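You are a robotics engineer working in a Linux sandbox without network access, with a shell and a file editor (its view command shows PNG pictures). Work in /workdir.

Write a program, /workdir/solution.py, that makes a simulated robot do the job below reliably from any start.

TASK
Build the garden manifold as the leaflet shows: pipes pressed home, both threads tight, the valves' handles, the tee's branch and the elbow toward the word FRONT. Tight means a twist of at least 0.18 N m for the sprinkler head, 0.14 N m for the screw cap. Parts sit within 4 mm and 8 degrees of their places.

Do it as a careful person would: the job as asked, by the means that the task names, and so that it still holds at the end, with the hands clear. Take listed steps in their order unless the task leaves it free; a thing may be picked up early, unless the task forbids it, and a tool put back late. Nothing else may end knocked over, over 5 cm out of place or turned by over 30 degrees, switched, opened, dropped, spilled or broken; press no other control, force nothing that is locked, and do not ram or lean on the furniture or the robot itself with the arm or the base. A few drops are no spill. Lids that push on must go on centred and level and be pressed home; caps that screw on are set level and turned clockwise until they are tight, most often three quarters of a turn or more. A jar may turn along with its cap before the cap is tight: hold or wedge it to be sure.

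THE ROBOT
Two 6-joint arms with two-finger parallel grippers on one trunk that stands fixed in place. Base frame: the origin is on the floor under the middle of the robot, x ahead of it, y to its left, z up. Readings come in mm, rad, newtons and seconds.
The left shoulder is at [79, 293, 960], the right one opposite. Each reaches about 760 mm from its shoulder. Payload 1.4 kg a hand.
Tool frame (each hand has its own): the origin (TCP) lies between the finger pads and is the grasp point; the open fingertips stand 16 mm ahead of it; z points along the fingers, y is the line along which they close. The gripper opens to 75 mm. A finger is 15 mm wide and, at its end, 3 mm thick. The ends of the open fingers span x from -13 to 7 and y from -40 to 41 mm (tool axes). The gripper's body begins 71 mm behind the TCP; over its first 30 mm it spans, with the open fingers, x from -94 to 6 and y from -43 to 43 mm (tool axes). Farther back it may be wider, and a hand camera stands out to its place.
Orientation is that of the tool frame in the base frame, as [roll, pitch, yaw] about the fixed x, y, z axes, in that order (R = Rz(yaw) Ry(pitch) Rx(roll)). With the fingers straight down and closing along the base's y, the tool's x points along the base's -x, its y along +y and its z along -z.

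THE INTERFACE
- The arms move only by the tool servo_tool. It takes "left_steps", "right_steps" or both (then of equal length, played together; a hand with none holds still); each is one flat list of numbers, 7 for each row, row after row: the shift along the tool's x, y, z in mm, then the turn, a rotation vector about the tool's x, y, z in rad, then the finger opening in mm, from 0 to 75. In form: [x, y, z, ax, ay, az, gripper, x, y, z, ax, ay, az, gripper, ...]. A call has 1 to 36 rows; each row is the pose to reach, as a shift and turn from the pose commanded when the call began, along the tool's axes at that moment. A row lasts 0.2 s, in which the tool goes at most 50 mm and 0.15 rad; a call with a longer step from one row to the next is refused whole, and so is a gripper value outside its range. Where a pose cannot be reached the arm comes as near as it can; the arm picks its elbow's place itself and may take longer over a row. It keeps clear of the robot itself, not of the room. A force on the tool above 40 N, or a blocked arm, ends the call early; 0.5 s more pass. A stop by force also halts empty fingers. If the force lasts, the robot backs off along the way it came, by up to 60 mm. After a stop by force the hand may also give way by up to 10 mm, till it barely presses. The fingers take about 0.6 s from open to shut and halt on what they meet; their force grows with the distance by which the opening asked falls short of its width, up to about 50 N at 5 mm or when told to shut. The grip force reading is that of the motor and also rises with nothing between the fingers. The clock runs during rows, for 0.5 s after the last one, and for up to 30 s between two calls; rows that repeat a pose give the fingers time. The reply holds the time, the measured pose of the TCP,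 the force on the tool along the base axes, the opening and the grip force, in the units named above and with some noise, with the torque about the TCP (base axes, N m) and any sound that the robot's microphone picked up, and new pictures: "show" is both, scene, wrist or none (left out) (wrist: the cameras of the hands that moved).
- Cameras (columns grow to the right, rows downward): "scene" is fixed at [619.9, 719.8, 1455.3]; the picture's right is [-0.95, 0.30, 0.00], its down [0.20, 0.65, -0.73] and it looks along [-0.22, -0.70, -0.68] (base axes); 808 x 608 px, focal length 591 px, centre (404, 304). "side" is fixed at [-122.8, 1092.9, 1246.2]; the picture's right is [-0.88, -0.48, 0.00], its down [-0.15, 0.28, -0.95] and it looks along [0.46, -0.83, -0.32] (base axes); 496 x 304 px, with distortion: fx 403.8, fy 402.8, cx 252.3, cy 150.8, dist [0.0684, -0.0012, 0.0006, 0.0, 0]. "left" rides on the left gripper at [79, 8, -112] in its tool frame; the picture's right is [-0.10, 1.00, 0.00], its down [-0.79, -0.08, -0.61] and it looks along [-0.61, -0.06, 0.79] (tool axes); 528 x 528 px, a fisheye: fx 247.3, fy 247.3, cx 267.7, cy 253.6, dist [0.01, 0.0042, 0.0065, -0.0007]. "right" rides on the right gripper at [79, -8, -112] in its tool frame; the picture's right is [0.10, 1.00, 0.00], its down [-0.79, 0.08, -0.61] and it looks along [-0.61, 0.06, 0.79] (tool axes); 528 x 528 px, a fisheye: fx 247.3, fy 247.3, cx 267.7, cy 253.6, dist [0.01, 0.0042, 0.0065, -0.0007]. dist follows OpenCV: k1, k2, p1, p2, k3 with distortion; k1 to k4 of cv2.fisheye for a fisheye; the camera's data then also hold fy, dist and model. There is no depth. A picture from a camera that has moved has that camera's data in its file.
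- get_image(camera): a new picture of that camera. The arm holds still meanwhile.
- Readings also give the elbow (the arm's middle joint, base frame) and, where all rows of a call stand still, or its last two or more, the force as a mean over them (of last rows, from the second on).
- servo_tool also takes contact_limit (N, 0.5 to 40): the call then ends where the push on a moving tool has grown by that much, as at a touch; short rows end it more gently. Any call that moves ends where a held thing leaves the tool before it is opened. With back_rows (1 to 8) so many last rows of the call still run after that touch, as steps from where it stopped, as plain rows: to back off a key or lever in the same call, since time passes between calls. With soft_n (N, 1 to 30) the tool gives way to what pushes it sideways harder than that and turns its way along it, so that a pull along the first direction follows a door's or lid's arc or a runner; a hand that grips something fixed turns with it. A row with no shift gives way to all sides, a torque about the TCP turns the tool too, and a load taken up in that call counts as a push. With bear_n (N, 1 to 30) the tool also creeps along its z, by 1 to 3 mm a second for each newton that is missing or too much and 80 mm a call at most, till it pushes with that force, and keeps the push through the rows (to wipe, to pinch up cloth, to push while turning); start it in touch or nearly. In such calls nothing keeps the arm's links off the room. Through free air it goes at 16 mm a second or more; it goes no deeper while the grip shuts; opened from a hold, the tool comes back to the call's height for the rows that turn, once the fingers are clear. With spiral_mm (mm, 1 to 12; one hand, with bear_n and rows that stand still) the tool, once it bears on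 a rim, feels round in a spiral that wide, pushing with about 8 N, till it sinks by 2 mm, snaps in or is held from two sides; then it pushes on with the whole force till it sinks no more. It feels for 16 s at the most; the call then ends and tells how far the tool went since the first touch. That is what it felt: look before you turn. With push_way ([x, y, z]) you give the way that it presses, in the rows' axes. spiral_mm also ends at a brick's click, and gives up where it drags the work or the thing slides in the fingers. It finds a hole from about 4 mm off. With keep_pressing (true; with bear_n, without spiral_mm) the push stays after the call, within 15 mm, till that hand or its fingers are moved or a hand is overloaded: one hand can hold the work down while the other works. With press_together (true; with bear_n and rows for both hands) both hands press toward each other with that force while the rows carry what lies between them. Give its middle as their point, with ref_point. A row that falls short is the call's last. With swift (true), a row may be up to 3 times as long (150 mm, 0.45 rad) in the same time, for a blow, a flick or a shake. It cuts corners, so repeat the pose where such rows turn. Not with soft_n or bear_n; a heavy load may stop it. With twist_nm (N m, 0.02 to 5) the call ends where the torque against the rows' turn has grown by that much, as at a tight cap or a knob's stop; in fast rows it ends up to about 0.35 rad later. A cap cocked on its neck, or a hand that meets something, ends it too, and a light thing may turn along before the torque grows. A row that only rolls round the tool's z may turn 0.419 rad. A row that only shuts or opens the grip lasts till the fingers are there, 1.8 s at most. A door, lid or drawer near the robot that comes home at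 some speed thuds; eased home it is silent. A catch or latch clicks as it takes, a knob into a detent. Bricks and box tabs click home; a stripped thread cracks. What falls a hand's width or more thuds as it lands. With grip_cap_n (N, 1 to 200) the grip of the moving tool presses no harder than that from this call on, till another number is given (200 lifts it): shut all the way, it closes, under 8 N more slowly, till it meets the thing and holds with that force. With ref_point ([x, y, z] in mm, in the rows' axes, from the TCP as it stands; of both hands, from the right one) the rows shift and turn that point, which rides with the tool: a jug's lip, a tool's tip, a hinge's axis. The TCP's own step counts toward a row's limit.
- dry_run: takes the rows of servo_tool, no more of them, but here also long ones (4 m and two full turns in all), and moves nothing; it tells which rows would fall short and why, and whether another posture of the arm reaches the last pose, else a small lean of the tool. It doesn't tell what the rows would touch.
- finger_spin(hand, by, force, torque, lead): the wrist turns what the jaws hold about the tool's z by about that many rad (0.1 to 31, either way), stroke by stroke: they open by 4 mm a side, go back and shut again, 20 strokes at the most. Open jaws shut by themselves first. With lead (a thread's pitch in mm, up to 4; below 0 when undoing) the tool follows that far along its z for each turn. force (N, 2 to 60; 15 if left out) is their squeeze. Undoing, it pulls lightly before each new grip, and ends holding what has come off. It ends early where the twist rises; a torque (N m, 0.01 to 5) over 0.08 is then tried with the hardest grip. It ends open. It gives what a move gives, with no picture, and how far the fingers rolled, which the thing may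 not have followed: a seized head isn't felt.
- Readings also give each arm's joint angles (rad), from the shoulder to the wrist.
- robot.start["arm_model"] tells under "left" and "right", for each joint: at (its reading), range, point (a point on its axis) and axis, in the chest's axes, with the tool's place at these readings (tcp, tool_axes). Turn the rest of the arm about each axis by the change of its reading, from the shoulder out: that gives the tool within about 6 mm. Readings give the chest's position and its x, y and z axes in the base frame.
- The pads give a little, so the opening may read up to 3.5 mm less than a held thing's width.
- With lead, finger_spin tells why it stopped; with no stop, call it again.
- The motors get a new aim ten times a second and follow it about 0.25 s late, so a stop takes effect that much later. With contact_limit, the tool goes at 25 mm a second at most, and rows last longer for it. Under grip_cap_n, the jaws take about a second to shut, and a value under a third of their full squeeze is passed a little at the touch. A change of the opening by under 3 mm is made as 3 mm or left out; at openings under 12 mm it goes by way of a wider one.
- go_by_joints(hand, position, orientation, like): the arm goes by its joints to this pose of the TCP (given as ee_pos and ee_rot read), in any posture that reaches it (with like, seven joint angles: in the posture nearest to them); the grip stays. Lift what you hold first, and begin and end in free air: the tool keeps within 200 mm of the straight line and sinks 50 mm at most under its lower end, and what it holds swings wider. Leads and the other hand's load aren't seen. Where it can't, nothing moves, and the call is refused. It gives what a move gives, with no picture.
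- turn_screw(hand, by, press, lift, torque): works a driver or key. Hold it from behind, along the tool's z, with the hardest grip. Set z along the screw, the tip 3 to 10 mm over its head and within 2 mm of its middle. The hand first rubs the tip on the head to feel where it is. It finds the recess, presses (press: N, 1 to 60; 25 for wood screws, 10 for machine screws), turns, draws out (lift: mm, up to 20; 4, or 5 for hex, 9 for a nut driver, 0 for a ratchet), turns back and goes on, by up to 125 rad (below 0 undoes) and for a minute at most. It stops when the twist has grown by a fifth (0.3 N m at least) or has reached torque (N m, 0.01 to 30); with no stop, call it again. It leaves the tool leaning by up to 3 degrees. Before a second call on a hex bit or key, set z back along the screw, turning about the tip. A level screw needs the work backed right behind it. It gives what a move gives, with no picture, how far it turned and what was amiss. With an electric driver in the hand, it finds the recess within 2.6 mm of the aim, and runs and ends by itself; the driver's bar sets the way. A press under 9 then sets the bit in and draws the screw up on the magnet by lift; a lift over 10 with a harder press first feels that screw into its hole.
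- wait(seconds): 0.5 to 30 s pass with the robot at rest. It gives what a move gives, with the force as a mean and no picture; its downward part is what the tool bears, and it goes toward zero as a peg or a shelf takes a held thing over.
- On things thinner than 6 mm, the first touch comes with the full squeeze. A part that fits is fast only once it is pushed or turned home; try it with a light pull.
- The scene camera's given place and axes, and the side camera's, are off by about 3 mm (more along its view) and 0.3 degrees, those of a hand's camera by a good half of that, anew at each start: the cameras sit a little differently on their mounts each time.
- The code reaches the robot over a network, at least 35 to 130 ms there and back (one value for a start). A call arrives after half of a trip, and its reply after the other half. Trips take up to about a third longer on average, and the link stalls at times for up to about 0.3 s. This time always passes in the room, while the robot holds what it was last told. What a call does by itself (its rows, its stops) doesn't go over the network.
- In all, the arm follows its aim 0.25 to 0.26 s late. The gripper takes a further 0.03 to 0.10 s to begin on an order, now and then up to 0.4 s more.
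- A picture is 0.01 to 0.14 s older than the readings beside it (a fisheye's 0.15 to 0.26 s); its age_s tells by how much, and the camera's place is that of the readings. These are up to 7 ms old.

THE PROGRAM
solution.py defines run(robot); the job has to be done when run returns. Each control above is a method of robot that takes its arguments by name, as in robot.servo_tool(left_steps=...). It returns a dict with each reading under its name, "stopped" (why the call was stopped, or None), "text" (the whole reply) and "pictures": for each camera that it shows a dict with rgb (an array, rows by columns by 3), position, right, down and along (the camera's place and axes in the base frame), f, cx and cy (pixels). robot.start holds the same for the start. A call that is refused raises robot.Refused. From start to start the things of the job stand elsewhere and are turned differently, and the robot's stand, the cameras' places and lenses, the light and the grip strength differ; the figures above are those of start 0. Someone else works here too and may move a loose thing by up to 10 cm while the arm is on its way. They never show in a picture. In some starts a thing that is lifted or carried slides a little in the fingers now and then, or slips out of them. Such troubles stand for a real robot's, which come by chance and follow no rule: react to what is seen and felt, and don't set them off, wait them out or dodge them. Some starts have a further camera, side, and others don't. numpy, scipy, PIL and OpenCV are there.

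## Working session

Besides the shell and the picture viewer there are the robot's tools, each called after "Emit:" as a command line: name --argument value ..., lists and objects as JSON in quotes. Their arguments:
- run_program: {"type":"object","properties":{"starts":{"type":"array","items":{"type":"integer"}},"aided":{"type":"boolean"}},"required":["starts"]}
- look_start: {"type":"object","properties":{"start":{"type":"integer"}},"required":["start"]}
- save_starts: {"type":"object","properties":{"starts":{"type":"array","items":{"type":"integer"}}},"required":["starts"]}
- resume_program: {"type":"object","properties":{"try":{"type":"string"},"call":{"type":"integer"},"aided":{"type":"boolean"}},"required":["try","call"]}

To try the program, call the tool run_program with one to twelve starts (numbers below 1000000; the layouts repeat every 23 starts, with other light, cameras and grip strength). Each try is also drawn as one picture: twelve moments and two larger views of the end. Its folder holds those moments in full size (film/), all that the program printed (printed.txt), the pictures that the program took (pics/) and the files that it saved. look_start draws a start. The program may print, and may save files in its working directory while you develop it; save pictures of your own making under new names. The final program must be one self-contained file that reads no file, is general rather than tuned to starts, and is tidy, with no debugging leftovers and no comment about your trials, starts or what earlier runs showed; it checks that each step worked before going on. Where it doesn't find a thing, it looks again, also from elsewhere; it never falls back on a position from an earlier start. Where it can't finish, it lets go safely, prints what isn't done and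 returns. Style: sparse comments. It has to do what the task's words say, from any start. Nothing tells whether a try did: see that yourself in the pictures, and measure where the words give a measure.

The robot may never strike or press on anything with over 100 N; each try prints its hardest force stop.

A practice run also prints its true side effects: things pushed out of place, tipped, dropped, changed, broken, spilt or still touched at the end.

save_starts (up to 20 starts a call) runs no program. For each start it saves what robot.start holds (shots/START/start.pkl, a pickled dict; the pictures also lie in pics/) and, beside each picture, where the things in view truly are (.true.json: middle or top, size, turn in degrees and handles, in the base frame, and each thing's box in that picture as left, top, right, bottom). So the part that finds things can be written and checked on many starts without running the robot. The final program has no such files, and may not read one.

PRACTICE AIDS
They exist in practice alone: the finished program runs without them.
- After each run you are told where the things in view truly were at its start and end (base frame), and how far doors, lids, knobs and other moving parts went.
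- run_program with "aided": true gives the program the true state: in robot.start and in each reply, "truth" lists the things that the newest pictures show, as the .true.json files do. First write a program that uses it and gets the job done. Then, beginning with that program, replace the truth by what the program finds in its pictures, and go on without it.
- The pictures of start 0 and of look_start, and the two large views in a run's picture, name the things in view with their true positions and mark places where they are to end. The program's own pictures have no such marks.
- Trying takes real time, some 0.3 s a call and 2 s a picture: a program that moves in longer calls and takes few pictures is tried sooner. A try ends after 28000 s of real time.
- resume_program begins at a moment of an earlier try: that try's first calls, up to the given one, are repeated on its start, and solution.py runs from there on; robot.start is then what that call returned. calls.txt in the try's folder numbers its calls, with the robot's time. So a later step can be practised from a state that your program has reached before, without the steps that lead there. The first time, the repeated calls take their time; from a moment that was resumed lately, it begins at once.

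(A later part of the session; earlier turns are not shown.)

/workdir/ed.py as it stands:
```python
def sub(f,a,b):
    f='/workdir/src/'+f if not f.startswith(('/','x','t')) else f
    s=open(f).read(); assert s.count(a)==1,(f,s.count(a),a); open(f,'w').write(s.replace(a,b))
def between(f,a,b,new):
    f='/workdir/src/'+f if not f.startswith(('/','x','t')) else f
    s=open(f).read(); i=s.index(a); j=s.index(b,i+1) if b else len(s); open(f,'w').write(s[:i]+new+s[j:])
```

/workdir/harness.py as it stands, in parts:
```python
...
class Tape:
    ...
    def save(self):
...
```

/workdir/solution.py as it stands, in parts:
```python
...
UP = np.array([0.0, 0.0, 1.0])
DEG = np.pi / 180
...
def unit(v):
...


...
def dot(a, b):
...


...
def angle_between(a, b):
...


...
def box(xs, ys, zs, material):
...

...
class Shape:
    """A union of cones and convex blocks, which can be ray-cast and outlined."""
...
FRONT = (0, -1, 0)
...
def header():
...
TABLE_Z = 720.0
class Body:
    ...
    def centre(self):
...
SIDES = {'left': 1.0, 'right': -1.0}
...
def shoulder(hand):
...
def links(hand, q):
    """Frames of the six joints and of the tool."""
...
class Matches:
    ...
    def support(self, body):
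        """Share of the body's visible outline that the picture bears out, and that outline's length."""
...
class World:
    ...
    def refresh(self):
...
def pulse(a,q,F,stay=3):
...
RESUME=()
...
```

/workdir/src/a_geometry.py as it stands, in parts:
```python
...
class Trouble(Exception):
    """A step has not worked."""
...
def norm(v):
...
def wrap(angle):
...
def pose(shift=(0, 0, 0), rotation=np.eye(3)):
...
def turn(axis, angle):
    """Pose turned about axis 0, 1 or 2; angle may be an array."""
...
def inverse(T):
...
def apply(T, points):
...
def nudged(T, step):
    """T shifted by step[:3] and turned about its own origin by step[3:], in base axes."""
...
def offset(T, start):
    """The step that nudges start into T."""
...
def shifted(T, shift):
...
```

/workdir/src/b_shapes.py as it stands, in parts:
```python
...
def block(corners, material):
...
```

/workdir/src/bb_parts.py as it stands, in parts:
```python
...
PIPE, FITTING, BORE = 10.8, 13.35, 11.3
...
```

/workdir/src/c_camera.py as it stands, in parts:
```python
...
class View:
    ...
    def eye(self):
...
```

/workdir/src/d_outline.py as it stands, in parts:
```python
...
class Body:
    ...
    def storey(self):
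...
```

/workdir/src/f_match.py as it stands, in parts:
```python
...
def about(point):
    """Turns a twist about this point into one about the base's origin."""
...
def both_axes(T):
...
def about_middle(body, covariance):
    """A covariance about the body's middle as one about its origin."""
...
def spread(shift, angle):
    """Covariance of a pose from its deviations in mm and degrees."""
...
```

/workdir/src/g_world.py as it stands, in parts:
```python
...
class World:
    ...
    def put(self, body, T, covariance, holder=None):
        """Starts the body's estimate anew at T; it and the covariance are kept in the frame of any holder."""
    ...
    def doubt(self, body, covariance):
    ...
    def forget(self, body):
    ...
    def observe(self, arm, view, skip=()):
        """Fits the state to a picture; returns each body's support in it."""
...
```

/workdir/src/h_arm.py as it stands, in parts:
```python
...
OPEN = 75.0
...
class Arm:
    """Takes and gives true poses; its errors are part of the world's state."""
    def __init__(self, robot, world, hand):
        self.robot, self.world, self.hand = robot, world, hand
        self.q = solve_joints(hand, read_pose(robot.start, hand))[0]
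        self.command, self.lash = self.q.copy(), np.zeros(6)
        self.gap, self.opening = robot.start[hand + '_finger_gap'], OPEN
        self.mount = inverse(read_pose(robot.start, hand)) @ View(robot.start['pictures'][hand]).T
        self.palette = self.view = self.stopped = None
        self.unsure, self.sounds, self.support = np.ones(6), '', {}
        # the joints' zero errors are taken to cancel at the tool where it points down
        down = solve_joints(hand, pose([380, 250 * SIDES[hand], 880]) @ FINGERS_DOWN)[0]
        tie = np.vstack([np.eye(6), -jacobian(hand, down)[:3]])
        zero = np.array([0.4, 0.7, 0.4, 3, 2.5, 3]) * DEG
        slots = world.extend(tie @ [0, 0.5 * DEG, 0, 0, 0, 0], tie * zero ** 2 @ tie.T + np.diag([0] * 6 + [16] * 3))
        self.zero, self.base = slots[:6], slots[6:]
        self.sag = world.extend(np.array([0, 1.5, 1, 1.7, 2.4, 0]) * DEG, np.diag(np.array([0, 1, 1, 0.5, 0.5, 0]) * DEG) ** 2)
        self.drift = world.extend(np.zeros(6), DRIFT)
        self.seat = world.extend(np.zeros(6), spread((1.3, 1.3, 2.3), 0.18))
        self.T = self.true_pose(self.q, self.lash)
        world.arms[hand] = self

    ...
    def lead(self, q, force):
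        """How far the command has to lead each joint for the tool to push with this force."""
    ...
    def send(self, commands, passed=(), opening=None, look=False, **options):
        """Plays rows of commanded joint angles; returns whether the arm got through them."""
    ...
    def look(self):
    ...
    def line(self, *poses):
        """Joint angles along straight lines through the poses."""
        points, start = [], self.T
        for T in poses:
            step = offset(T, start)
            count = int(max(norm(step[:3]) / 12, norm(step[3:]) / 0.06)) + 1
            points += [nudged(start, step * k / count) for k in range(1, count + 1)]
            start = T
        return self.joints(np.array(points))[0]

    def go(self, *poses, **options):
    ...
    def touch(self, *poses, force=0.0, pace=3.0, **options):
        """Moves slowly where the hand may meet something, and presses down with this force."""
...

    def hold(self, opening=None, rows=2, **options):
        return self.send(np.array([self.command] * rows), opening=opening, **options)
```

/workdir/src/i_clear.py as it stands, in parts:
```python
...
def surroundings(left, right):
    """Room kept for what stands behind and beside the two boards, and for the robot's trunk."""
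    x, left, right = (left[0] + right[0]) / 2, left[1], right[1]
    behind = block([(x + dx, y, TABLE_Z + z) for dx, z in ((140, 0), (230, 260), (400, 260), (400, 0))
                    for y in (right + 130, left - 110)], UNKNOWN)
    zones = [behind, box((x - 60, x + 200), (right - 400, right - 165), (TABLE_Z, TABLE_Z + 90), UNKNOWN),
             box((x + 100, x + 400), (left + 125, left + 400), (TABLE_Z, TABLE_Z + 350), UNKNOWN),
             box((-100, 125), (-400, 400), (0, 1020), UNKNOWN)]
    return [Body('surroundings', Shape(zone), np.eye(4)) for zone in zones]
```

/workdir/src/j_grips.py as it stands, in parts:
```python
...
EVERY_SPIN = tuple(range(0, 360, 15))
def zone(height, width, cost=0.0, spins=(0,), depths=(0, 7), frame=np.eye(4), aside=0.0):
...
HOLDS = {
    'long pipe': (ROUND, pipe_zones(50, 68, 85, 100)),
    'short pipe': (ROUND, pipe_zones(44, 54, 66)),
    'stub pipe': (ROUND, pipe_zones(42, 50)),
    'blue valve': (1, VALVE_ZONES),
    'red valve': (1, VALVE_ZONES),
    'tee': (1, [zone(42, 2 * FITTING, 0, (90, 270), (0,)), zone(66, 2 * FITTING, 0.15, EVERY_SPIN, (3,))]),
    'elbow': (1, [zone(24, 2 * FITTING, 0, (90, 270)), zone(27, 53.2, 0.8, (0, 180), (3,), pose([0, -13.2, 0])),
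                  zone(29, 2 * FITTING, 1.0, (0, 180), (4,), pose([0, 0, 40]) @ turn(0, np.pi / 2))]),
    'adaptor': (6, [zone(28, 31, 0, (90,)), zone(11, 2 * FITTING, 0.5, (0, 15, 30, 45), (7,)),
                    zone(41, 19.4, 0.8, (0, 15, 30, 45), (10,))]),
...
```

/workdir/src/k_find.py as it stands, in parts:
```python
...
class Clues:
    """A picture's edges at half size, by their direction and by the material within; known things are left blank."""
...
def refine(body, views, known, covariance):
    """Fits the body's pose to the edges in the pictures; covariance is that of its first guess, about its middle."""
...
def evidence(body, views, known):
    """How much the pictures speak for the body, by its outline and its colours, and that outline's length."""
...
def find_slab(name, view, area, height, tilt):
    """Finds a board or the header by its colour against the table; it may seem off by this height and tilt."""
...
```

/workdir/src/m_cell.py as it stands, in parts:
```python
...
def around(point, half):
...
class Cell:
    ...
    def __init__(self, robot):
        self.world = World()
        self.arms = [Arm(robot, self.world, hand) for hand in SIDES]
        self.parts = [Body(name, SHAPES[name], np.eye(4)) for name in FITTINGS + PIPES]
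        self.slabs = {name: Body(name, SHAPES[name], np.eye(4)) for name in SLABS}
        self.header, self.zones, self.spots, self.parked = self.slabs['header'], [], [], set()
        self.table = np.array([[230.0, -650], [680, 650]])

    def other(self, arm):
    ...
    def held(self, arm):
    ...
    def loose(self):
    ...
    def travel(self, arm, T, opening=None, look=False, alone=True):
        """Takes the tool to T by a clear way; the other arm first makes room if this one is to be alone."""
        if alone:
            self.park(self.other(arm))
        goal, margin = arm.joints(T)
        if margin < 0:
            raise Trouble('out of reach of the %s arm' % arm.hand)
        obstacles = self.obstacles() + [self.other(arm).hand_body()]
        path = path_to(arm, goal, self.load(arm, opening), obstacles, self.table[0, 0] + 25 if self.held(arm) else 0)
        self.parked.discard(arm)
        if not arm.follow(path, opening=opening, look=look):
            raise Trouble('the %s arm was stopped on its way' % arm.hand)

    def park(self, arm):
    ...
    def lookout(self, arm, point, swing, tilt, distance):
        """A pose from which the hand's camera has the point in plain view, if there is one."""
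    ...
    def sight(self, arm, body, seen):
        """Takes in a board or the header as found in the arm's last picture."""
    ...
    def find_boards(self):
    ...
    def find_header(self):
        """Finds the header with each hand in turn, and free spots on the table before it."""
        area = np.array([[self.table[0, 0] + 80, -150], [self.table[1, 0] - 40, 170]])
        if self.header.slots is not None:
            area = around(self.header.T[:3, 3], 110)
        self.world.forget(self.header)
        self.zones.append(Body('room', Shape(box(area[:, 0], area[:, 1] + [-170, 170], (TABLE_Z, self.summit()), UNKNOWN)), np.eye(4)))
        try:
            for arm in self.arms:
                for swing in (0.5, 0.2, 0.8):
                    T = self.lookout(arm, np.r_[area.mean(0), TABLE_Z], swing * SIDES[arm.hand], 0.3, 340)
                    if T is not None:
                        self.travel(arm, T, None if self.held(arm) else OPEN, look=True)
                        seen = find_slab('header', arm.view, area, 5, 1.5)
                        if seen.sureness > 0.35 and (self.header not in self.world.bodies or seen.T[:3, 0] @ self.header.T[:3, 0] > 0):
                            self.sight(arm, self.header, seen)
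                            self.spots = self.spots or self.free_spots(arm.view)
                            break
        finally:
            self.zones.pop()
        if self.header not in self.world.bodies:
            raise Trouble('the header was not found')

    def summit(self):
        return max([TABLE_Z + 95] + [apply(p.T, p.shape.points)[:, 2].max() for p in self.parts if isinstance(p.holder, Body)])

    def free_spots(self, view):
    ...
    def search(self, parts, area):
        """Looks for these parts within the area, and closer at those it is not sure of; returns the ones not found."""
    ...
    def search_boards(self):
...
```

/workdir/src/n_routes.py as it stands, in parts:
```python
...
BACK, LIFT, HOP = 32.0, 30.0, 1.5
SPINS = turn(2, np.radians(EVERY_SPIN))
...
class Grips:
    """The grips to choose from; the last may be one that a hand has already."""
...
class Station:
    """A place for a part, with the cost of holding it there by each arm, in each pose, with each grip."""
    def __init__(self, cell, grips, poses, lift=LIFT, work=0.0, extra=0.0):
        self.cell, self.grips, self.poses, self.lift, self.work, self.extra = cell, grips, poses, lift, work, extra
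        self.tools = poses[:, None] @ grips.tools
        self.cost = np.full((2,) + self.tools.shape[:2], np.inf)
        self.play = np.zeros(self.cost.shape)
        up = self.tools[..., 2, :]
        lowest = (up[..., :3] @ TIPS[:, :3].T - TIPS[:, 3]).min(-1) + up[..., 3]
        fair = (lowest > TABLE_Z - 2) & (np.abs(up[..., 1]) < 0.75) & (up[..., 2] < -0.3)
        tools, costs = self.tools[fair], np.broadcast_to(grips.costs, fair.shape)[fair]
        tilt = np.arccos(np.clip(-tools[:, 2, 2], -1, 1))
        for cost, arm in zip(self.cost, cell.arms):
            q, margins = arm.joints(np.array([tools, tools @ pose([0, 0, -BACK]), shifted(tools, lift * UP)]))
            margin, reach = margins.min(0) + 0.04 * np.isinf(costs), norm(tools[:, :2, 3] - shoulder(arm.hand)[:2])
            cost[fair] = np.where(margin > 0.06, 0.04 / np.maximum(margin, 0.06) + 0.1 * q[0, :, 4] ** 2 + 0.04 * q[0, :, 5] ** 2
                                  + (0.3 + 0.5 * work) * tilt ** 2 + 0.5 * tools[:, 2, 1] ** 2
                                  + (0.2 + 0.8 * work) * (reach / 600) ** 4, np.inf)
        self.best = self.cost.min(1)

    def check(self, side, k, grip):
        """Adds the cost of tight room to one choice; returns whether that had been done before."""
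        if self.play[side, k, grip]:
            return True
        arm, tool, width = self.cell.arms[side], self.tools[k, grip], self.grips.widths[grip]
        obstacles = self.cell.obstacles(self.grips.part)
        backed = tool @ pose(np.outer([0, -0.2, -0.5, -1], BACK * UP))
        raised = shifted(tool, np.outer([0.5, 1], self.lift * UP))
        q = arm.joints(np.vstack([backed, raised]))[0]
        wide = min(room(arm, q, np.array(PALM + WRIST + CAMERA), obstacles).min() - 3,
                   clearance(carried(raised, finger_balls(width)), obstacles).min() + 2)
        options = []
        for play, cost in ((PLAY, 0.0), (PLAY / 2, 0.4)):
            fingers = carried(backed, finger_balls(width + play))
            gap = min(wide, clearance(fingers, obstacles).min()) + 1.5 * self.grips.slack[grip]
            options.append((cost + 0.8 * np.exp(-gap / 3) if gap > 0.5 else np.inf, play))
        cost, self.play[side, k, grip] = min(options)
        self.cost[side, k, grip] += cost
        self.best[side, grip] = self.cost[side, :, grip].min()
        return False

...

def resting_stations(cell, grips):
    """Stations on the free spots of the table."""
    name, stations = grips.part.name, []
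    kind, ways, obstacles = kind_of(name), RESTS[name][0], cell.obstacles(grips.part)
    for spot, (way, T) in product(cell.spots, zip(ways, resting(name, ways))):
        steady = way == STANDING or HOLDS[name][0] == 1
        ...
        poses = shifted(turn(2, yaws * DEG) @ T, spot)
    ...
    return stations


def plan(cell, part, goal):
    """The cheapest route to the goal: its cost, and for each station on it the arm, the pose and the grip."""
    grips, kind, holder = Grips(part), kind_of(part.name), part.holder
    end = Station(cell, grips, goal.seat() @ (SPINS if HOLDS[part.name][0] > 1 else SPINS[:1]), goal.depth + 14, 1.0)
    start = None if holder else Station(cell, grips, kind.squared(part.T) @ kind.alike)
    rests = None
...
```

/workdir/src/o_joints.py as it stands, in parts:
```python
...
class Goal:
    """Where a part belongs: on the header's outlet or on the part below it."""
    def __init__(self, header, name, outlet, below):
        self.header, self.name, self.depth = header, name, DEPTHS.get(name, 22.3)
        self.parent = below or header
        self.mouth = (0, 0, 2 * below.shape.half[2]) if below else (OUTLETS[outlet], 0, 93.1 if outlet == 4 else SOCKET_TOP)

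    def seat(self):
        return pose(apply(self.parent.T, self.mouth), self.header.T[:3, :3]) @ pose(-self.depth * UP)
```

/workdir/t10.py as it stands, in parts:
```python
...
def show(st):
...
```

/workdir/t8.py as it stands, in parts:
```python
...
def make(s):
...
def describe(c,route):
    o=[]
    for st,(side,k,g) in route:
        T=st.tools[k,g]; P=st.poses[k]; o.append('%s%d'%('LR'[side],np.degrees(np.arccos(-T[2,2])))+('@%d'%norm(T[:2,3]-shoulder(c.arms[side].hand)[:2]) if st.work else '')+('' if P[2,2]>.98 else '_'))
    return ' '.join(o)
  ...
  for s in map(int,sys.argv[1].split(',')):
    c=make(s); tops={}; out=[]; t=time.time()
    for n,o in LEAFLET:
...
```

View /workdir/v/a.png

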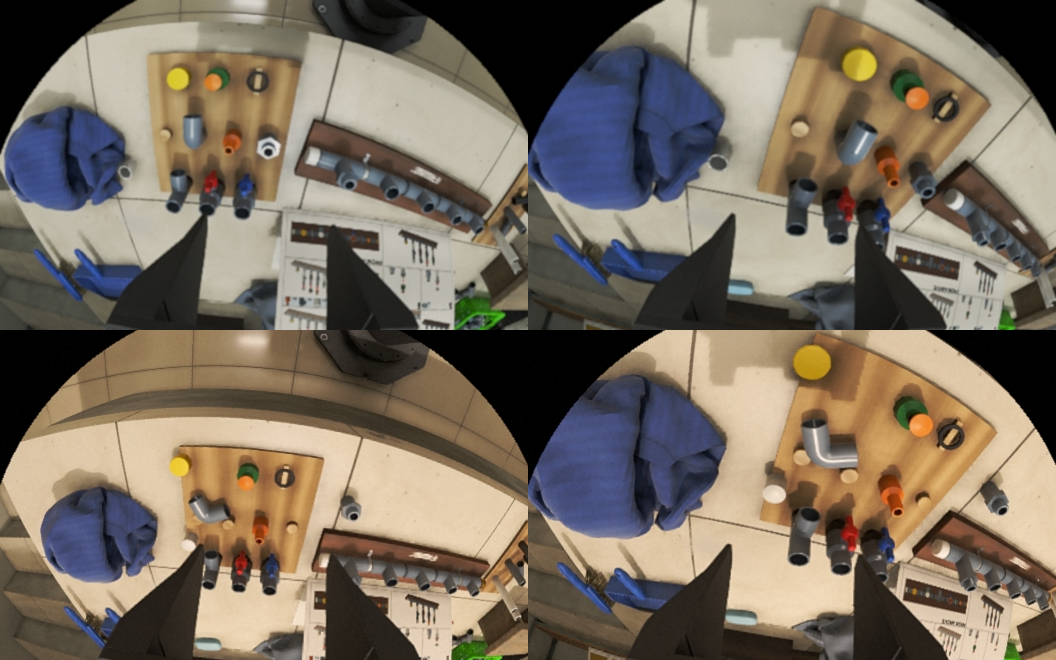

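```bash
cd /workdir; export OMP_NUM_THREADS=1 OPENBLAS_NUM_THREADS=1; python - <<'E'
from ed import *
between('i_clear.py','    zones = [behind,','    return [Body(','''    beside = block([(x + dx, right - dy, TABLE_Z + z) for dy, z in ((192, 0), (230, 75), (400, 75), (400, 0))
                    for dx in (-60, 200)], UNKNOWN)
    zones = [behind, beside, box((x + 100, x + 400), (left + 125, left + 400), (TABLE_Z, TABLE_Z + 350), UNKNOWN),
             box((-100, 125), (-400, 400), (0, 1020), UNKNOWN)]
''')
between('j_grips.py',"    'elbow': (1,","    'adaptor': (6","""    'elbow': (1, [zone(24, 2 * FITTING, 0, (90, 270)), zone(13, 2 * FITTING, 0.3, (0, 180), (4, 7))]),
""")
sub('n_routes.py',"(up[..., 2] < -0.3)","(up[..., 2] < -0.15)")
sub('n_routes.py',"    end = Station(cell, grips, goal.seat() @ (SPINS if HOLDS[part.name][0] > 1 else SPINS[:1]), goal.depth + 14, 1.0)\n",
"""    end = Station(cell, grips, goal.seat() @ SPINS, goal.depth + 14, 1.0)
    if HOLDS[part.name][0] == 1:
        end.charge(np.array([0.7 * (spin > 0) + 0.5 * abs(wrap(spin * DEG)) for spin in EVERY_SPIN])[:, None])
""")
sub('n_routes.py',"    def check(self","""    def charge(self, cost):
        self.cost += cost
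        self.best = self.cost.min(1)

    def check(self""")
sub('t8.py',"    c=make(s); tops={}; out=[]","    if s not in L: continue\n    c=make(s); tops={}; out=[]")
sub('t8.py',"+('' if P[2,2]>.98 else '_')","+('' if P[2,2]>.98 else '_')+('y%d'%(k*15) if st.work and k and HOLDS[st.grips.part.name][0]==1 else '')")
E
(python t8.py 46,54,58,62,68 2.2 > o1.txt 2>&1 &  python t8.py 59,63,65,67,49 2.2 > o2.txt 2>&1; wait) ; sort -n o1.txt o2.txt | cut -c1-620
```

```text
0 17s shor 4.0 L47_ L75@556; blue 3.3 R60 R59@662; wash 3.1 L44_ L67@499; spri 3.6 R7 R7 L22 L22@507; stub 2.2 L45 L45@606; hose 3.4 R8 R7 L30 L30@527; elbo 2.7 R53 R52@607; stop 3.6 R20_ R75@561
3 24s shor 6.6 L17_ L7_ L37_ L52@533; adap 3.3 L46_ L67@477; blue 2.3 R45 R45@605; wash 3.1 R23_ R52@660; spri 3.4 R7 R7 L14 L14@477; hose 2.2 R45 R45@602
8 3s blue 2.5 L60 L59@464; red  2.3 R45 R45@609; stub 2.5 L44_ L44@515; elbo 3.2 R46 R45@611y45
12 36s shor 2.8 L28_ L59@517; stub 2.7 L29_ L59@565; stop 5.5 R43_ R44_ R37_ R52@411
13 12s blue 2.5 L60 L59@480; red  2.4 R45 R45@616; stub 2.8 L51_ L37@546; elbo 3.5 R46 R45@613y45
16 24s shor 3.6 L34_ L75@579; long 2.4 L44 L45@633; blue 2.9 R52 R52@642; wash 4.6 R7 R7 L22 L22@521; spri 3.8 R6 R7 L22 L22@520; stub 2.7 L52 L52@633; hose 2.9 R53 R52@639; elbo 8.2 R13_ R14_ R30_ R59@593y240
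17 6s stub 2.6 L27_ L59@555
19 22s stub 3.3 L21_ L67@611; stop 4.6 R1_ R0_ R37_ R52@414
21 5s 
22 4s wash 2.2 L53 L52@439; spri 2.8 R45 R45@632
```

```bash
cd /workdir; cat > src/p_hands.py <<'E'


# ---------------------------------------------------------------- taking, carrying and setting down

SURE = 0.1
SLIDE = spread((0.7, 0.3, 0.7), (0.7, 2, 0.7))


class Hands(Cell):
    """Moves one part at a time, watching it with the camera of the hand that has it."""

    def sureness(self, arm, body):
        total, length = evidence(body, [arm.view], [other for other in self.world.bodies if other is not body])
        return total / (length + 40)

    def move(self, arm, *poses, **options):
        if not arm.go(*poses, **options):
            raise Trouble('the %s arm was stopped' % arm.hand)

    def close_in(self, arm, aim, tolerance):
        """Goes to a pose that is worked out anew after each look."""
        for _ in range(3):
            self.move(arm, aim(), pace=12, look=True)
            if norm(offset(arm.T, aim())[:3]) < tolerance:
                break

    def in_hand(self, arm, part, covariance):
        """A covariance about the TCP as one of the held part."""
        A = about(-apply(inverse(arm.T), part.T[:3, 3]))
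        return A @ covariance @ A.T

    def grasp(self, arm, part, grip, width):
        """Shuts the fingers on the part, which centres it between them."""
        miss = offset(inverse(arm.T) @ part.T @ grip, np.eye(4))
        soft = part.name == 'washer'
        arm.hold(width - SQUASH if soft else 0, rows=1)
        arm.hold()
        if not soft and not -4.5 < arm.gap - width < 2.5:
            self.let_go(arm, width + PLAY)
            raise Trouble('the fingers missed the ' + part.name)
        arm.width = arm.gap
        part.T = arm.T @ nudged(np.eye(4), miss * [1, 0, 1, 0, 1, 0]) @ inverse(grip)
        self.world.put(part, part.T, self.in_hand(arm, part, spread((1, 0.7, 1), (1.5, 2, 1.5))), arm)

    def take(self, part, station, side, k, g):
        arm, grip, width = self.arms[side], station.grips.tools[g], station.grips.widths[g]
        self.world.put(part, station.poses[k], about_middle(part, spread((2, 2, 0.8), (2, 2, 3))))
        self.travel(arm, part.T @ grip @ pose([0, 0, -BACK]), width + station.play[side, k, g], look=True)
        if self.sureness(arm, part) < SURE:
            self.mislay(part)
            raise Trouble('the %s is not where it was' % part.name)
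        self.move(arm, part.T @ grip @ pose([0, 0, -12]), pace=12, look=True)
        self.close_in(arm, lambda: part.T @ grip, 1.2)
        self.grasp(arm, part, grip, width)
        self.move(arm, shifted(arm.T, LIFT * UP), pace=10)
        self.watch(arm)

    def mislay(self, part):
        self.last_seen[part] = part.centre
        self.world.forget(part)

    def watch(self, arm):
        """Makes sure how the part sits between the fingers, where it may have slid."""
        part = self.held(arm)
        self.world.doubt(part, self.in_hand(arm, part, SLIDE))
        expected = inverse(arm.T) @ part.T
        arm.look()
        if arm.gap > arm.width - 6 and self.sureness(arm, part) < 3 * SURE:
            self.regain(arm, part, expected)
        if arm.gap <= arm.width - 6 or self.sureness(arm, part) < SURE:
            self.mislay(part)
            raise Trouble('the %s has slipped from the fingers' % part.name)

    def regain(self, arm, part, expected):
        poses = arm.T @ turn(1, np.radians(np.arange(-90, 91, 6))) @ expected
        shifts = np.array([(x, 0, z) for x in range(-24, 25, 2) for z in range(-24, 25, 2)]) @ arm.T[:3, :3].T
        scores = templates_of(part.name).scores(Clues(arm.view, []), poses, np.array([shifts] * len(poses)))
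        others, options = [body for body in self.world.bodies if body is not part], [part]
        for k in np.argsort(-scores.max(1))[:8]:
            options.append(Body(part.name, part.shape, shifted(poses[k], shifts[scores[k].argmax()])))
            axes = both_axes(arm.T.T @ np.eye(4)).T if False else both_axes(inverse(options[-1].T) @ arm.T)
            refine(options[-1], [arm.view], others, spread(1.5, 3))
        best = max(options, key=lambda body: evidence(body, [arm.view], others)[0] + 8 * (body is part))
        if best is not part:
            self.world.put(part, best.T, self.in_hand(arm, best, 2 * SLIDE), arm)
            self.world.observe(arm, arm.view)

    def let_go(self, arm, opening):
        """Opens the fingers and draws them back."""
        arm.hold(min(opening, OPEN), rows=1)
        arm.hold()
        arm.go(arm.T @ pose([0, 0, -BACK]), pace=12, look=True)

    def set_down(self, part, station, side, k, g):
        arm = self.arms[side]

        def aim(height):
            return shifted(station.poses[k], height * UP) @ inverse(part.T) @ arm.T

        self.travel(arm, aim(LIFT))
        self.watch(arm)
        self.move(arm, aim(6), pace=12, look=True)
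        arm.touch(aim(-3))
        self.world.put(part, station.poses[k], about_middle(part, spread((2, 2, 0.5), (2, 2, 4))))
        self.let_go(arm, arm.gap + station.play[side, k, g])
E
python - <<'E'
from ed import *
sub('p_hands.py',"            axes = both_axes(arm.T.T @ np.eye(4)).T if False else both_axes(inverse(options[-1].T) @ arm.T)\n","")
sub('p_hands.py',"SURE = 0.1\n","SURE, SQUASH = 0.1, 1.5\n")
sub('m_cell.py',"        self.table = np.array([[230.0, -650], [680, 650]])\n","        self.table, self.last_seen = np.array([[230.0, -650], [680, 650]]), {}\n")
sub('h_arm.py',"        self.palette = self.view = self.stopped = None\n","        self.palette = self.view = self.stopped = self.width = None\n")
E
```

```text
(no output)
```

```bash
cd /workdir; cat > src/q_fit.py <<'E'


# ---------------------------------------------------------------- putting a part in its place and making it fast

NUDGE = spread((1.2, 1.2, 0.05), (0.15, 0.15, 0.3))
ASIDE = np.stack(np.meshgrid(*[np.arange(-4, 4.1, 0.25)] * 2), -1)
TIGHT = 0.42


def spun(T, point, angles):
    return pose(point) @ turn(2, angles) @ pose(-point) @ T


class Fitter(Hands):

    def review(self, arm, goal):
        """Looks at the part and at the header, both of which a touch may have shifted."""
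        self.world.doubt(self.header, NUDGE)
        self.watch(arm)
        if self.sureness(arm, goal.parent) < SURE and self.sureness(arm, self.header) < SURE:
            self.mislay(self.header)
            raise Trouble('the header is not where it was')

    def enter(self, goal, part, side, k):
        """Taps the part onto its mouth, each time where the mouth is then likeliest to be, till it goes in."""
        arm = self.arms[side]

        def aim(height, aside=(0, 0)):
            return shifted(goal.seat() @ SPINS[k], [*aside, goal.depth + height]) @ inverse(part.T) @ arm.T

        self.travel(arm, aim(24))
        creep = 0.5 * unit(part.centre - shoulder(arm.hand))[:2]
        for _ in range(5):
            self.review(arm, goal)
            for height in (14, 7):
                self.move(arm, aim(height), pace=6, look=True)
            belief = (1 + dot(ASIDE, ASIDE)) ** -2
            for _ in range(4):
                aside = ASIDE.reshape(-1, 2)[cv2.GaussianBlur(belief, (0, 0), 3).argmax()]
                self.move(arm, aim(3, aside - creep), pace=3)
                arm.touch(aim(-5, aside - creep))
                *landed, height = goal.miss(part)
                if height < -3.2:
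                    goal.part = part
                    return
                belief *= 1 - 0.85 * np.exp(-dot(ASIDE - landed, ASIDE - landed))
                creep += 0.3 * np.clip(landed - aside, -1.5, 1.5)
                self.move(arm, shifted(arm.T, (4 - height) * UP), pace=3)
            self.move(arm, aim(20), pace=6)
        raise Trouble('the %s does not go into its place' % part.name)

    def leave(self, goal, T=None):
        """Lets go of the part, which stays on the manifold."""
        part = goal.part
        arm = part.holder
        self.world.put(part, part.T if T is None else T, spread((0.5, 0.5, 0.7), (1, 1, 2)), goal.parent)
        self.world.doubt(self.header, NUDGE)
        self.let_go(arm, arm.gap + PLAY)

    def sink(self, goal):
        """Lets the part slide down as far as it goes without force."""
        arm = goal.part.holder
        arm.touch(shifted(arm.T, -(goal.miss(goal.part)[2] + goal.depth + 1) * UP))
        self.review(arm, goal)

    def turn_part(self, goal, angle, force=0.0, **options):
        arm = goal.part.holder
        angles = np.linspace(0, angle, int(abs(angle) / 0.08) + 2)[1:]
        return arm.touch(*spun(arm.T, goal.part.T[:3, 3], angles), force=force, pace=20, **options)

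    def regrip(self, goal, angle):
        """Takes the part anew, in the best way to turn it by the angle and then press it."""
        part = goal.part
        if isinstance(part.holder, Arm):
            self.leave(goal)
        grips, poses = Grips(part), part.T @ kind_of(part.name).alike[:HOLDS[part.name][0]]
        stations = [Station(self, grips, poses @ turn(2, turned), 0, work) for turned, work in ((0, 0), (angle, 2))]
        self.grab(part, stations[0], *cheapest(stations)[1])

    def press_home(self, goal):
        part = goal.part
        if not isinstance(part.holder, Arm):
            self.regrip(goal, 0)
        arm = part.holder
        arm.sounds = ''
        self.sink(goal)
        for _ in range(6):
            askew = goal.askew(part)
            if abs(askew) < 2 * DEG:
                break
            if abs(askew) > 8 * DEG:
                self.regrip(goal, -askew)
            self.turn_part(goal, -goal.askew(part))
            self.review(part.holder, goal)
        arm = part.holder
        q = arm.q
        for force in range(8, 45, 4):
            if 'snap' in arm.sounds:
                break
            arm.pulse(q, force)
        self.review(arm, goal)
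        fast = 'snap' in arm.sounds
        self.leave(goal)
        if not fast:
            print('NOT SNAPPED', part.name)

    def screw_tight(self, goal):
        part = goal.part
        if isinstance(part.holder, Arm):
            arm = part.holder
            arm.touch(shifted(arm.T, -2 * UP), force=3)
            self.turn_part(goal, -0.2, 3)
            self.leave(goal)
        station = Station(self, Grips(part), part.T @ SPINS, 0, 0.5)
        side, k, grip, count = widest_sweep(station)
        arm = self.arms[side]
        for _ in range(30):
            station.poses = pose(part.T[:3, 3], station.poses[:, :3, :3])
            self.grab(part, station, side, k, grip)
            tight = False
            if not self.turn_part(goal, -(count - 1) * 15 * DEG, 3, twist_nm=0.2):
                for _ in range(8):
                    self.turn_part(goal, -0.08, 3)
                    tight = arm.torque[2] > TIGHT
                    if tight:
                        break
            arm.touch(arm.T)
            self.leave(goal)
            if tight:
                return
        raise Trouble('the %s does not get tight' % part.name)

    def drop_washer(self, goal):
        arm = goal.part.holder
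        arm.look()
        arm.touch(shifted(arm.T, -4 * UP))
        arm.look()
        self.leave(goal, goal.seat())
E
cat > src/r_job.py <<'E'


# ---------------------------------------------------------------- the job

class Job(Fitter):

    def advance(self, goal):
        """Takes a part that suits the goal one step nearer to it."""
        parts = [part for part in self.parts if isinstance(part.holder, Arm)]
        parts = parts or [part for part in self.loose() if part.name == goal.name]
        if not parts:
            return self.seek(goal.name)
        (_, route), part = min(((plan(self, part, goal), part) for part in parts), key=lambda option: option[0][0])
        if not route:
            raise Trouble('no way to bring the %s to its place' % goal.name)
        station, (side, k, grip) = route[0]
        if not part.holder:
            self.take(part, station, side, k, grip)
        elif station.work:
            self.enter(goal, part, side, k)
        else:
            self.set_down(part, station, side, k, grip)

    def seek(self, name):
        """Looks for a missing part where it was last seen, and then all over the table."""
        parts = [part for part in self.parts if part.name == name and part not in self.world.bodies]
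        areas = [around(self.last_seen[part], 135) for part in parts if part in self.last_seen]
        (x0, y0), (x1, y1) = self.table
        areas += [np.array([[x0, y], [x1, y + (y1 - y0) / 3]]) for y in np.linspace(y0, y1, 4)[:3]]
        for area in areas:
            if len(self.search(parts, area)) < len(parts):
                return
        raise Trouble('the %s was not found' % name)

    def recover(self):
        for arm in self.arms:
            if self.held(arm) and (arm.stopped or arm.gap < arm.width - 6):
                try:
                    self.watch(arm)
                except Trouble:
                    pass
            if not self.held(arm) and arm.opening < 35:
                arm.hold(45, rows=1)

    def install(self, goal):
        troubles = 0
        for _ in range(30):
            try:
                if self.header not in self.world.bodies:
                    self.find_header()
                if not goal.part:
                    self.advance(goal)
                    continue
                return {'screw cap': self.screw_tight, 'sprinkler head': self.screw_tight,
                        'washer': self.drop_washer}.get(goal.name, self.press_home)(goal)
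            except Trouble:
                troubles += 1
                if troubles > 5:
                    raise
                self.recover()
        raise Trouble('the %s does not get to its place' % goal.name)

    def build(self, todo):
        self.find_boards()
        self.search_boards()
        self.find_header()
        tops = {}
        while todo:
            name, outlet = todo[0]
            goal = Goal(self.header, name, outlet, tops.get(outlet))
            self.install(goal)
            if name != 'washer':
                tops[outlet] = goal.part
            todo.pop(0)

    def withdraw(self):
        for arm in self.arms:
            self.park(arm)


def run(robot):
    job, todo = Job(robot), list(LEAFLET)
    try:
        job.build(todo)
    except Trouble as trouble:
        print('Stopped: %s. Not fitted: %s.' % (trouble, ', '.join(name for name, _ in todo)))
    job.withdraw()
E
python - <<'E'
from ed import *
between('p_hands.py','    def take(self','    def mislay','''    def grab(self, part, station, side, k, g):
        arm, grip, width = self.arms[side], station.grips.tools[g], station.grips.widths[g]
        self.world.put(part, station.poses[k], about_middle(part, spread((2, 2, 0.8), (2, 2, 3))), part.holder)
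        self.travel(arm, part.T @ grip @ pose([0, 0, -BACK]), width + station.play[side, k, g], look=True)
        if self.sureness(arm, part) < SURE:
            self.mislay(part)
            raise Trouble('the %s is not where it was' % part.name)
        self.move(arm, part.T @ grip @ pose([0, 0, -12]), pace=12, look=True)
        self.close_in(arm, lambda: part.T @ grip, 1.2)
        self.grasp(arm, part, grip, width)

    def take(self, part, station, side, k, g):
        self.grab(part, station, side, k, g)
        self.move(part.holder, shifted(part.holder.T, LIFT * UP), pace=10)
        self.watch(part.holder)

''')
between('o_joints.py','    def seat(self)',None,'''    def seat(self):
        return pose(apply(self.parent.T, self.mouth), self.header.T[:3, :3]) @ pose(-self.depth * UP)

    def miss(self, part):
        """The place of the part's foot from the mouth."""
        return part.T[:3, 3] - apply(self.parent.T, self.mouth)

    def askew(self, part):
        """How far a part that has a front is turned from FRONT."""
        x, y, _ = self.header.T[:3, :3].T @ part.T[:3, 0]
        return np.arctan2(y, x) * (HOLDS[part.name][0] == 1)
''')
sub('o_joints.py',"self.parent = below or header","self.parent, self.part = below or header, None")
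sub('n_routes.py','def resting_stations','''def cheapest(stations):
    """The least cost of holding a part in one and the same way at all these stations, and that way."""
    while True:
        costs = sum(station.cost for station in stations) + stations[0].grips.costs
        choice = np.unravel_index(costs.argmin(), costs.shape)
        if np.isinf(costs[choice]) or all([station.check(*choice) for station in stations]):
            return costs[choice], choice


def widest_sweep(station):
    """The arm, first pose, grip and number of poses with which a part is best turned clockwise."""
    while True:
        gain = 1 - 0.3 * (station.cost + station.grips.costs)
        sums = np.cumsum([np.roll(gain, count, 1) for count in range(12)], 0)
        count, side, k, grip = np.unravel_index(sums.argmax(), sums.shape)
        if np.isinf(sums.max()):
            raise Trouble('no way to turn the ' + station.grips.part.name)
        if all([station.check(side, k - back, grip) for back in range(count + 1)]):
            return side, k, grip, count + 1


def resting_stations''')
sub('h_arm.py','    def hold(self','''    def pulse(self, q, force, stay=3):
        """Presses down for a moment from the joint angles q."""
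        top, rest = (q + self.lead(q, -push * UP) for push in (force, 2))
        count = max(4, int(norm(offset(*links(self.hand, np.array([top, q]))[6])[:3]) / 32) + 1)
        return self.send(np.vstack([np.linspace(self.command, top, count + 1)[1:], [top] * stay,
                                    np.linspace(top, rest, count + 1)[1:]]))

    def hold(self''')
sub('h_arm.py',"norm(step[3:]) / 0.06))","norm(step[3:]) / 0.09))")
# the header may be missing from the world while its parts stay
between('m_cell.py',"        self.world.forget(self.header)\n","    def summit",'''        manifold = [part for part in self.parts if part.storey()]
        self.zones.append(Body('room', Shape(box(area[:, 0], area[:, 1] + [-170, 170], (TABLE_Z, self.summit()), UNKNOWN)), np.eye(4)))
        self.world.bodies = [body for body in self.world.bodies if body not in manifold + [self.header]]
        try:
            for arm in self.arms:
                for swing in (0.5, 0.2, 0.8):
                    T = self.lookout(arm, np.r_[area.mean(0), TABLE_Z], swing * SIDES[arm.hand], 0.3, 340)
                    if T is not None:
                        self.travel(arm, T, None if self.held(arm) else OPEN, look=True)
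                        seen = find_slab('header', arm.view, area, 5, 1.5)
                        if seen.sureness > 0.35 and (self.header not in self.world.bodies or seen.T[:3, 0] @ self.header.T[:3, 0] > 0):
                            self.sight(arm, self.header, seen)
                            self.spots = self.spots or self.free_spots(arm.view)
                            break
        finally:
            self.zones.pop()
            self.world.bodies += manifold
            self.world.refresh()
        if self.header not in self.world.bodies:
            raise Trouble('the header was not found')

''')
E
cat > trace.py <<'E'
import sys
NAMES={'manifold header':'header','threaded adaptor':'adaptor','rubber washer':'washer','blue-handled stop valve':'blue valve','red-handled stop valve':'red valve','banded tee':'tee','spout elbow':'elbow'}
TR={'goal':None,'job':None,'tape':None,'part':None,'depth':0}
def _f(v,n=1): return '('+' '.join('%.*f'%(n,x) for x in v)+')'
def _truth(name,near=None):
    T=[t for t in TR['tape'].last.get('truth') or [] if NAMES.get(t['name'],t['name'])==name]
    if not T: return ''
    t=min(T,key=lambda t:norm(np.array(t['centre'])-near))
    return ' T%s t%s y%s'%(_f(np.array(t['centre'])-near),t['tilt'],t['yaw'])
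def _wrap(cls,name,show=None):
    f=getattr(cls,name)
    def g(self,*a,**k):
        print('%s>%s #%d t=%.0f'%(' '*TR['depth'],name,TR['tape'].n,TR['tape'].last['clock']),show(self,*a,**k) if show else ''); TR['depth']+=1
        try: return f(self,*a,**k)
        except Trouble as e:
            if not hasattr(e,'told'): print('!!TROUBLE',name,TR['tape'].n,e); e.told=1
            raise
        finally: TR['depth']-=1
    setattr(cls,name,g)
def _set(key,v): TR[key]=v; return ''
def _how(c,part,st,side,k,g):
    T=st.poses[k]@st.grips.tools[g]; TR['part']=part
    return '%s %s at%s axis%s tilt%d reach%d grip%s cost%.1f play%d'%(part.name,'LR'[side],_f(st.poses[k][:3,3],0),_f(st.poses[k][:3,2]),np.degrees(np.arccos(-T[2,2])),norm(T[:2,3]-shoulder(c.arms[side].hand)[:2]),_f(st.grips.tools[g][:3,3],0),st.cost[side,k,g],st.play[side,k,g])
_wrap(Job,'install',lambda s,g:_set('goal',g)+_set('job',s)+'== '+g.name)
_wrap(Job,'grab',_how); _wrap(Job,'set_down',_how)
for _n in ('find_boards','find_header','enter','press_home','screw_tight','drop_washer','regain','recover','seek','leave','regrip','withdraw'):
    if hasattr(Job,_n): _wrap(Job,_n)
_search=Job.search
def _s(self,parts,area):
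    t=time.process_time(); print('>search',TR['tape'].n,[p.name for p in parts],np.array(area).round().tolist()); r=_search(self,parts,area)
    print('  searched %.0fs'%(time.process_time()-t),TR['tape'].n,'missing',[p.name for p in r],'; '.join('%s%s%s'%(p.name[:5],_f(p.centre,0),'' if p.T[2,2]>.99 else _f(p.T[:3,2])) for p in parts if p not in r)); return r
Job.search=_s
_find=find
def find(*a):
    r=_find(*a); print('   find',' '.join('%s%s%d'%(b.name[:5],_f(b.centre[:2],0),100*b.sureness) for b in r)); return r
_sure=Job.sureness
def _su(self,arm,b):
    r=_sure(self,arm,b); print('      sure %s %d'%(b.name,100*r)); return r
Job.sureness=_su
_send=Arm.send
def _sd(self,commands,passed=(),opening=None,look=False,**o):
    r=_send(self,commands,passed,opening,look,**o); tape=TR['tape']; fr=sys._getframe(1); names=[]
    while fr and len(names)<2:
        if fr.f_code.co_name not in ('follow','go','move','hold','g','_sd','look','send'): names.append(fr.f_code.co_name+(str(fr.f_locals['force']) if fr.f_code.co_name=='pulse' else ''))
        fr=fr.f_back
    s='    %d%s %s g%.1f F%s Tz%.2f'%(tape.n,self.hand[0],'<'.join(names),self.gap,_f(self.force,0),self.torque[2]); p,g=TR['part'],TR['goal']
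    if p is not None and g and p in self.world.bodies:
        m=g.miss(p)
        if norm(m)<60: s+=' miss'+_f(m)+' lean%.1f'%np.degrees(angle_between(p.T[:3,2],UP))+(' askew%.1f'%np.degrees(g.askew(p)) if HOLDS[p.name][0]==1 else '')
        if p.holder is self and look: s+=' hand'+_f(apply(inverse(self.T),p.centre))
        if look: s+=' s%d'%(100*self.support.get(p,(0,0))[0])+_truth(p.name,p.centre)
        if look and norm(m)<60: s+=' |%d'%(100*self.support.get(g.parent,(0,0))[0])+_truth('header',g.header.centre)
    if tape.last.get('heard'): s+=' HEARD %s'%tape.last['heard']
    if self.stopped: s+=' STOP '+str(self.stopped)[:110]
    print(s); return r
Arm.send=_sd
_run=run
def run(robot):
    robot=TR['tape']=Tape(robot,*RESUME); out=sys.stdout; sys.stdout=open('out.txt','w',buffering=1); t=time.process_time()
    try: _run(robot)
    except TapeEnd: pass
    except Exception: traceback.print_exc(file=sys.stdout); print('CRASH',file=out)
    print('END calls',robot.n,'clock',robot.last['clock'],'cpu %.0f'%(time.process_time()-t)); sys.stdout=out; robot.save()
E
cat > go.sh <<'E'
#!/bin/bash
# go.sh [run call] [extra.py..]: traced solution.py, resumed if run and call are given
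if [[ "$1" =~ ^[0-9] ]]; then echo "RESUME=('/workdir/runs/$1',$2)" > v/resume.py; shift 2; else echo "RESUME=()" > v/resume.py; fi
./mk.sh harness.py v/resume.py "$@" trace.py
E
chmod +x go.sh; cat > x6.py <<'E'
LEAFLET=LEAFLET[:3]
E
./go.sh x6.py
```

```text
(no output)
```

Emit:
run_program --starts '[60,55]' --aided true

```text
start 60: the program ran to its end; ended at 360 s after 134 calls; force stops 0; side effects: none; picture: runs/020_start60/film.png
truly, at the start (base frame, mm): manifold header middle [520.0, -40.0, 767.0], turned -90.0 degrees; threaded adaptor middle [414.0, -252.0, 743.0], turned -154.0 degrees; rubber washer middle [377.0, -356.0, 738.0], turned -90.0 degrees; blue-handled stop valve middle [552.0, -356.0, 768.0], turned -90.0 degrees; red-handled stop valve middle [552.0, -411.0, 768.0], turned -90.0 degrees; banded tee middle [548.0, -466.0, 768.0], turned -90.0 degrees; hose tail middle [491.0, -366.0, 756.0], turned -20.0 degrees; spout elbow middle [454.0, -438.0, 756.0], turned -90.0 degrees; stop end middle [430.0, -484.0, 744.0], turned -94.0 degrees; long pipe middle [541.0, 325.0, 786.0], turned -84.0 degrees; short pipe middle [478.0, 318.0, 769.0], turned -84.0 degrees; short pipe middle [451.0, 251.0, 769.0], turned -84.0 degrees; long pipe middle [514.0, 258.0, 786.0], turned -84.0 degrees; sprinkler head middle [377.0, -411.0, 751.0], turned -90.0 degrees; screw cap middle [365.0, -504.0, 738.0], turned 60.0 degrees; stub pipe middle [352.0, 306.0, 760.0], turned -84.0 degrees
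truly, at the end (base frame, mm): manifold header middle [519.0, -41.0, 767.0], turned -90.0 degrees; threaded adaptor middle [414.0, -252.0, 743.0], turned -154.0 degrees; rubber washer middle [377.0, -356.0, 738.0], turned -90.0 degrees; blue-handled stop valve middle [552.0, -356.0, 768.0], turned -90.0 degrees; red-handled stop valve middle [552.0, -411.0, 768.0], turned -90.0 degrees; banded tee middle [548.0, -466.0, 768.0], turned -90.0 degrees; hose tail middle [491.0, -366.0, 756.0], turned -20.0 degrees; spout elbow middle [454.0, -438.0, 756.0], turned -90.0 degrees; stop end middle [430.0, -484.0, 744.0], turned -94.0 degrees; long pipe middle [541.0, 325.0, 786.0], turned -84.0 degrees; short pipe middle [478.0, 318.0, 769.0], turned -84.0 degrees; short pipe middle [451.0, 251.0, 769.0], turned -84.0 degrees; long pipe middle [514.0, 258.0, 786.0], turned -84.0 degrees; sprinkler head middle [377.0, -411.0, 751.0], turned -90.0 degrees; screw cap middle [519.0, -211.0, 811.0], turned 84.0 degrees; stub pipe middle [352.0, 306.0, 760.0], turned -84.0 degrees

start 55: the program ran to its end; ended at 242 s after 55 calls; force stops 0; side effects: none; picture: runs/020_start55/film.png
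truly, at the start (base frame, mm): manifold header middle [499.0, -37.0, 767.0], turned -93.0 degrees; threaded adaptor middle [438.0, -327.0, 752.0], turned -46.0 degrees; rubber washer middle [377.0, -356.0, 738.0], turned -90.0 degrees; blue-handled stop valve middle [552.0, -356.0, 768.0], turned -90.0 degrees; red-handled stop valve middle [552.0, -411.0, 768.0], turned -90.0 degrees; banded tee middle [548.0, -466.0, 768.0], turned -90.0 degrees; hose tail middle [469.0, -383.0, 756.0], turned -90.0 degrees; spout elbow middle [454.0, -438.0, 756.0], turned -90.0 degrees; stop end middle [325.0, -291.0, 734.0], turned -124.0 degrees; long pipe middle [559.0, 312.0, 786.0], turned -90.0 degrees; short pipe middle [496.0, 312.0, 769.0], turned -90.0 degrees; short pipe middle [463.0, 248.0, 769.0], turned -90.0 degrees; long pipe middle [526.0, 248.0, 786.0], turned -90.0 degrees; sprinkler head middle [377.0, -411.0, 751.0], turned -90.0 degrees; screw cap middle [391.0, -492.0, 738.0], turned 29.0 degrees; stub pipe middle [370.0, 312.0, 760.0], turned -90.0 degrees
truly, at the end (base frame, mm): manifold header middle [500.0, -37.0, 767.0], turned -93.0 degrees; threaded adaptor middle [438.0, -327.0, 752.0], turned -46.0 degrees; rubber washer middle [377.0, -356.0, 738.0], turned -90.0 degrees; blue-handled stop valve middle [552.0, -356.0, 768.0], turned -90.0 degrees; red-handled stop valve middle [552.0, -411.0, 768.0], turned -90.0 degrees; banded tee middle [548.0, -466.0, 768.0], turned -90.0 degrees; hose tail middle [469.0, -383.0, 756.0], turned -90.0 degrees; spout elbow middle [454.0, -438.0, 756.0], turned -90.0 degrees; stop end middle [325.0, -291.0, 734.0], turned -124.0 degrees; long pipe middle [559.0, 312.0, 786.0], turned -90.0 degrees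; short pipe middle [496.0, 312.0, 769.0], turned -90.0 degrees; short pipe middle [463.0, 248.0, 769.0], turned -90.0 degrees; long pipe middle [526.0, 248.0, 786.0], turned -90.0 degrees; sprinkler head middle [377.0, -411.0, 751.0], turned -90.0 degrees; screw cap middle [559.0, -211.0, 730.0], turned 125.0 degrees; stub pipe middle [370.0, 312.0, 760.0], turned -90.0 degrees
```

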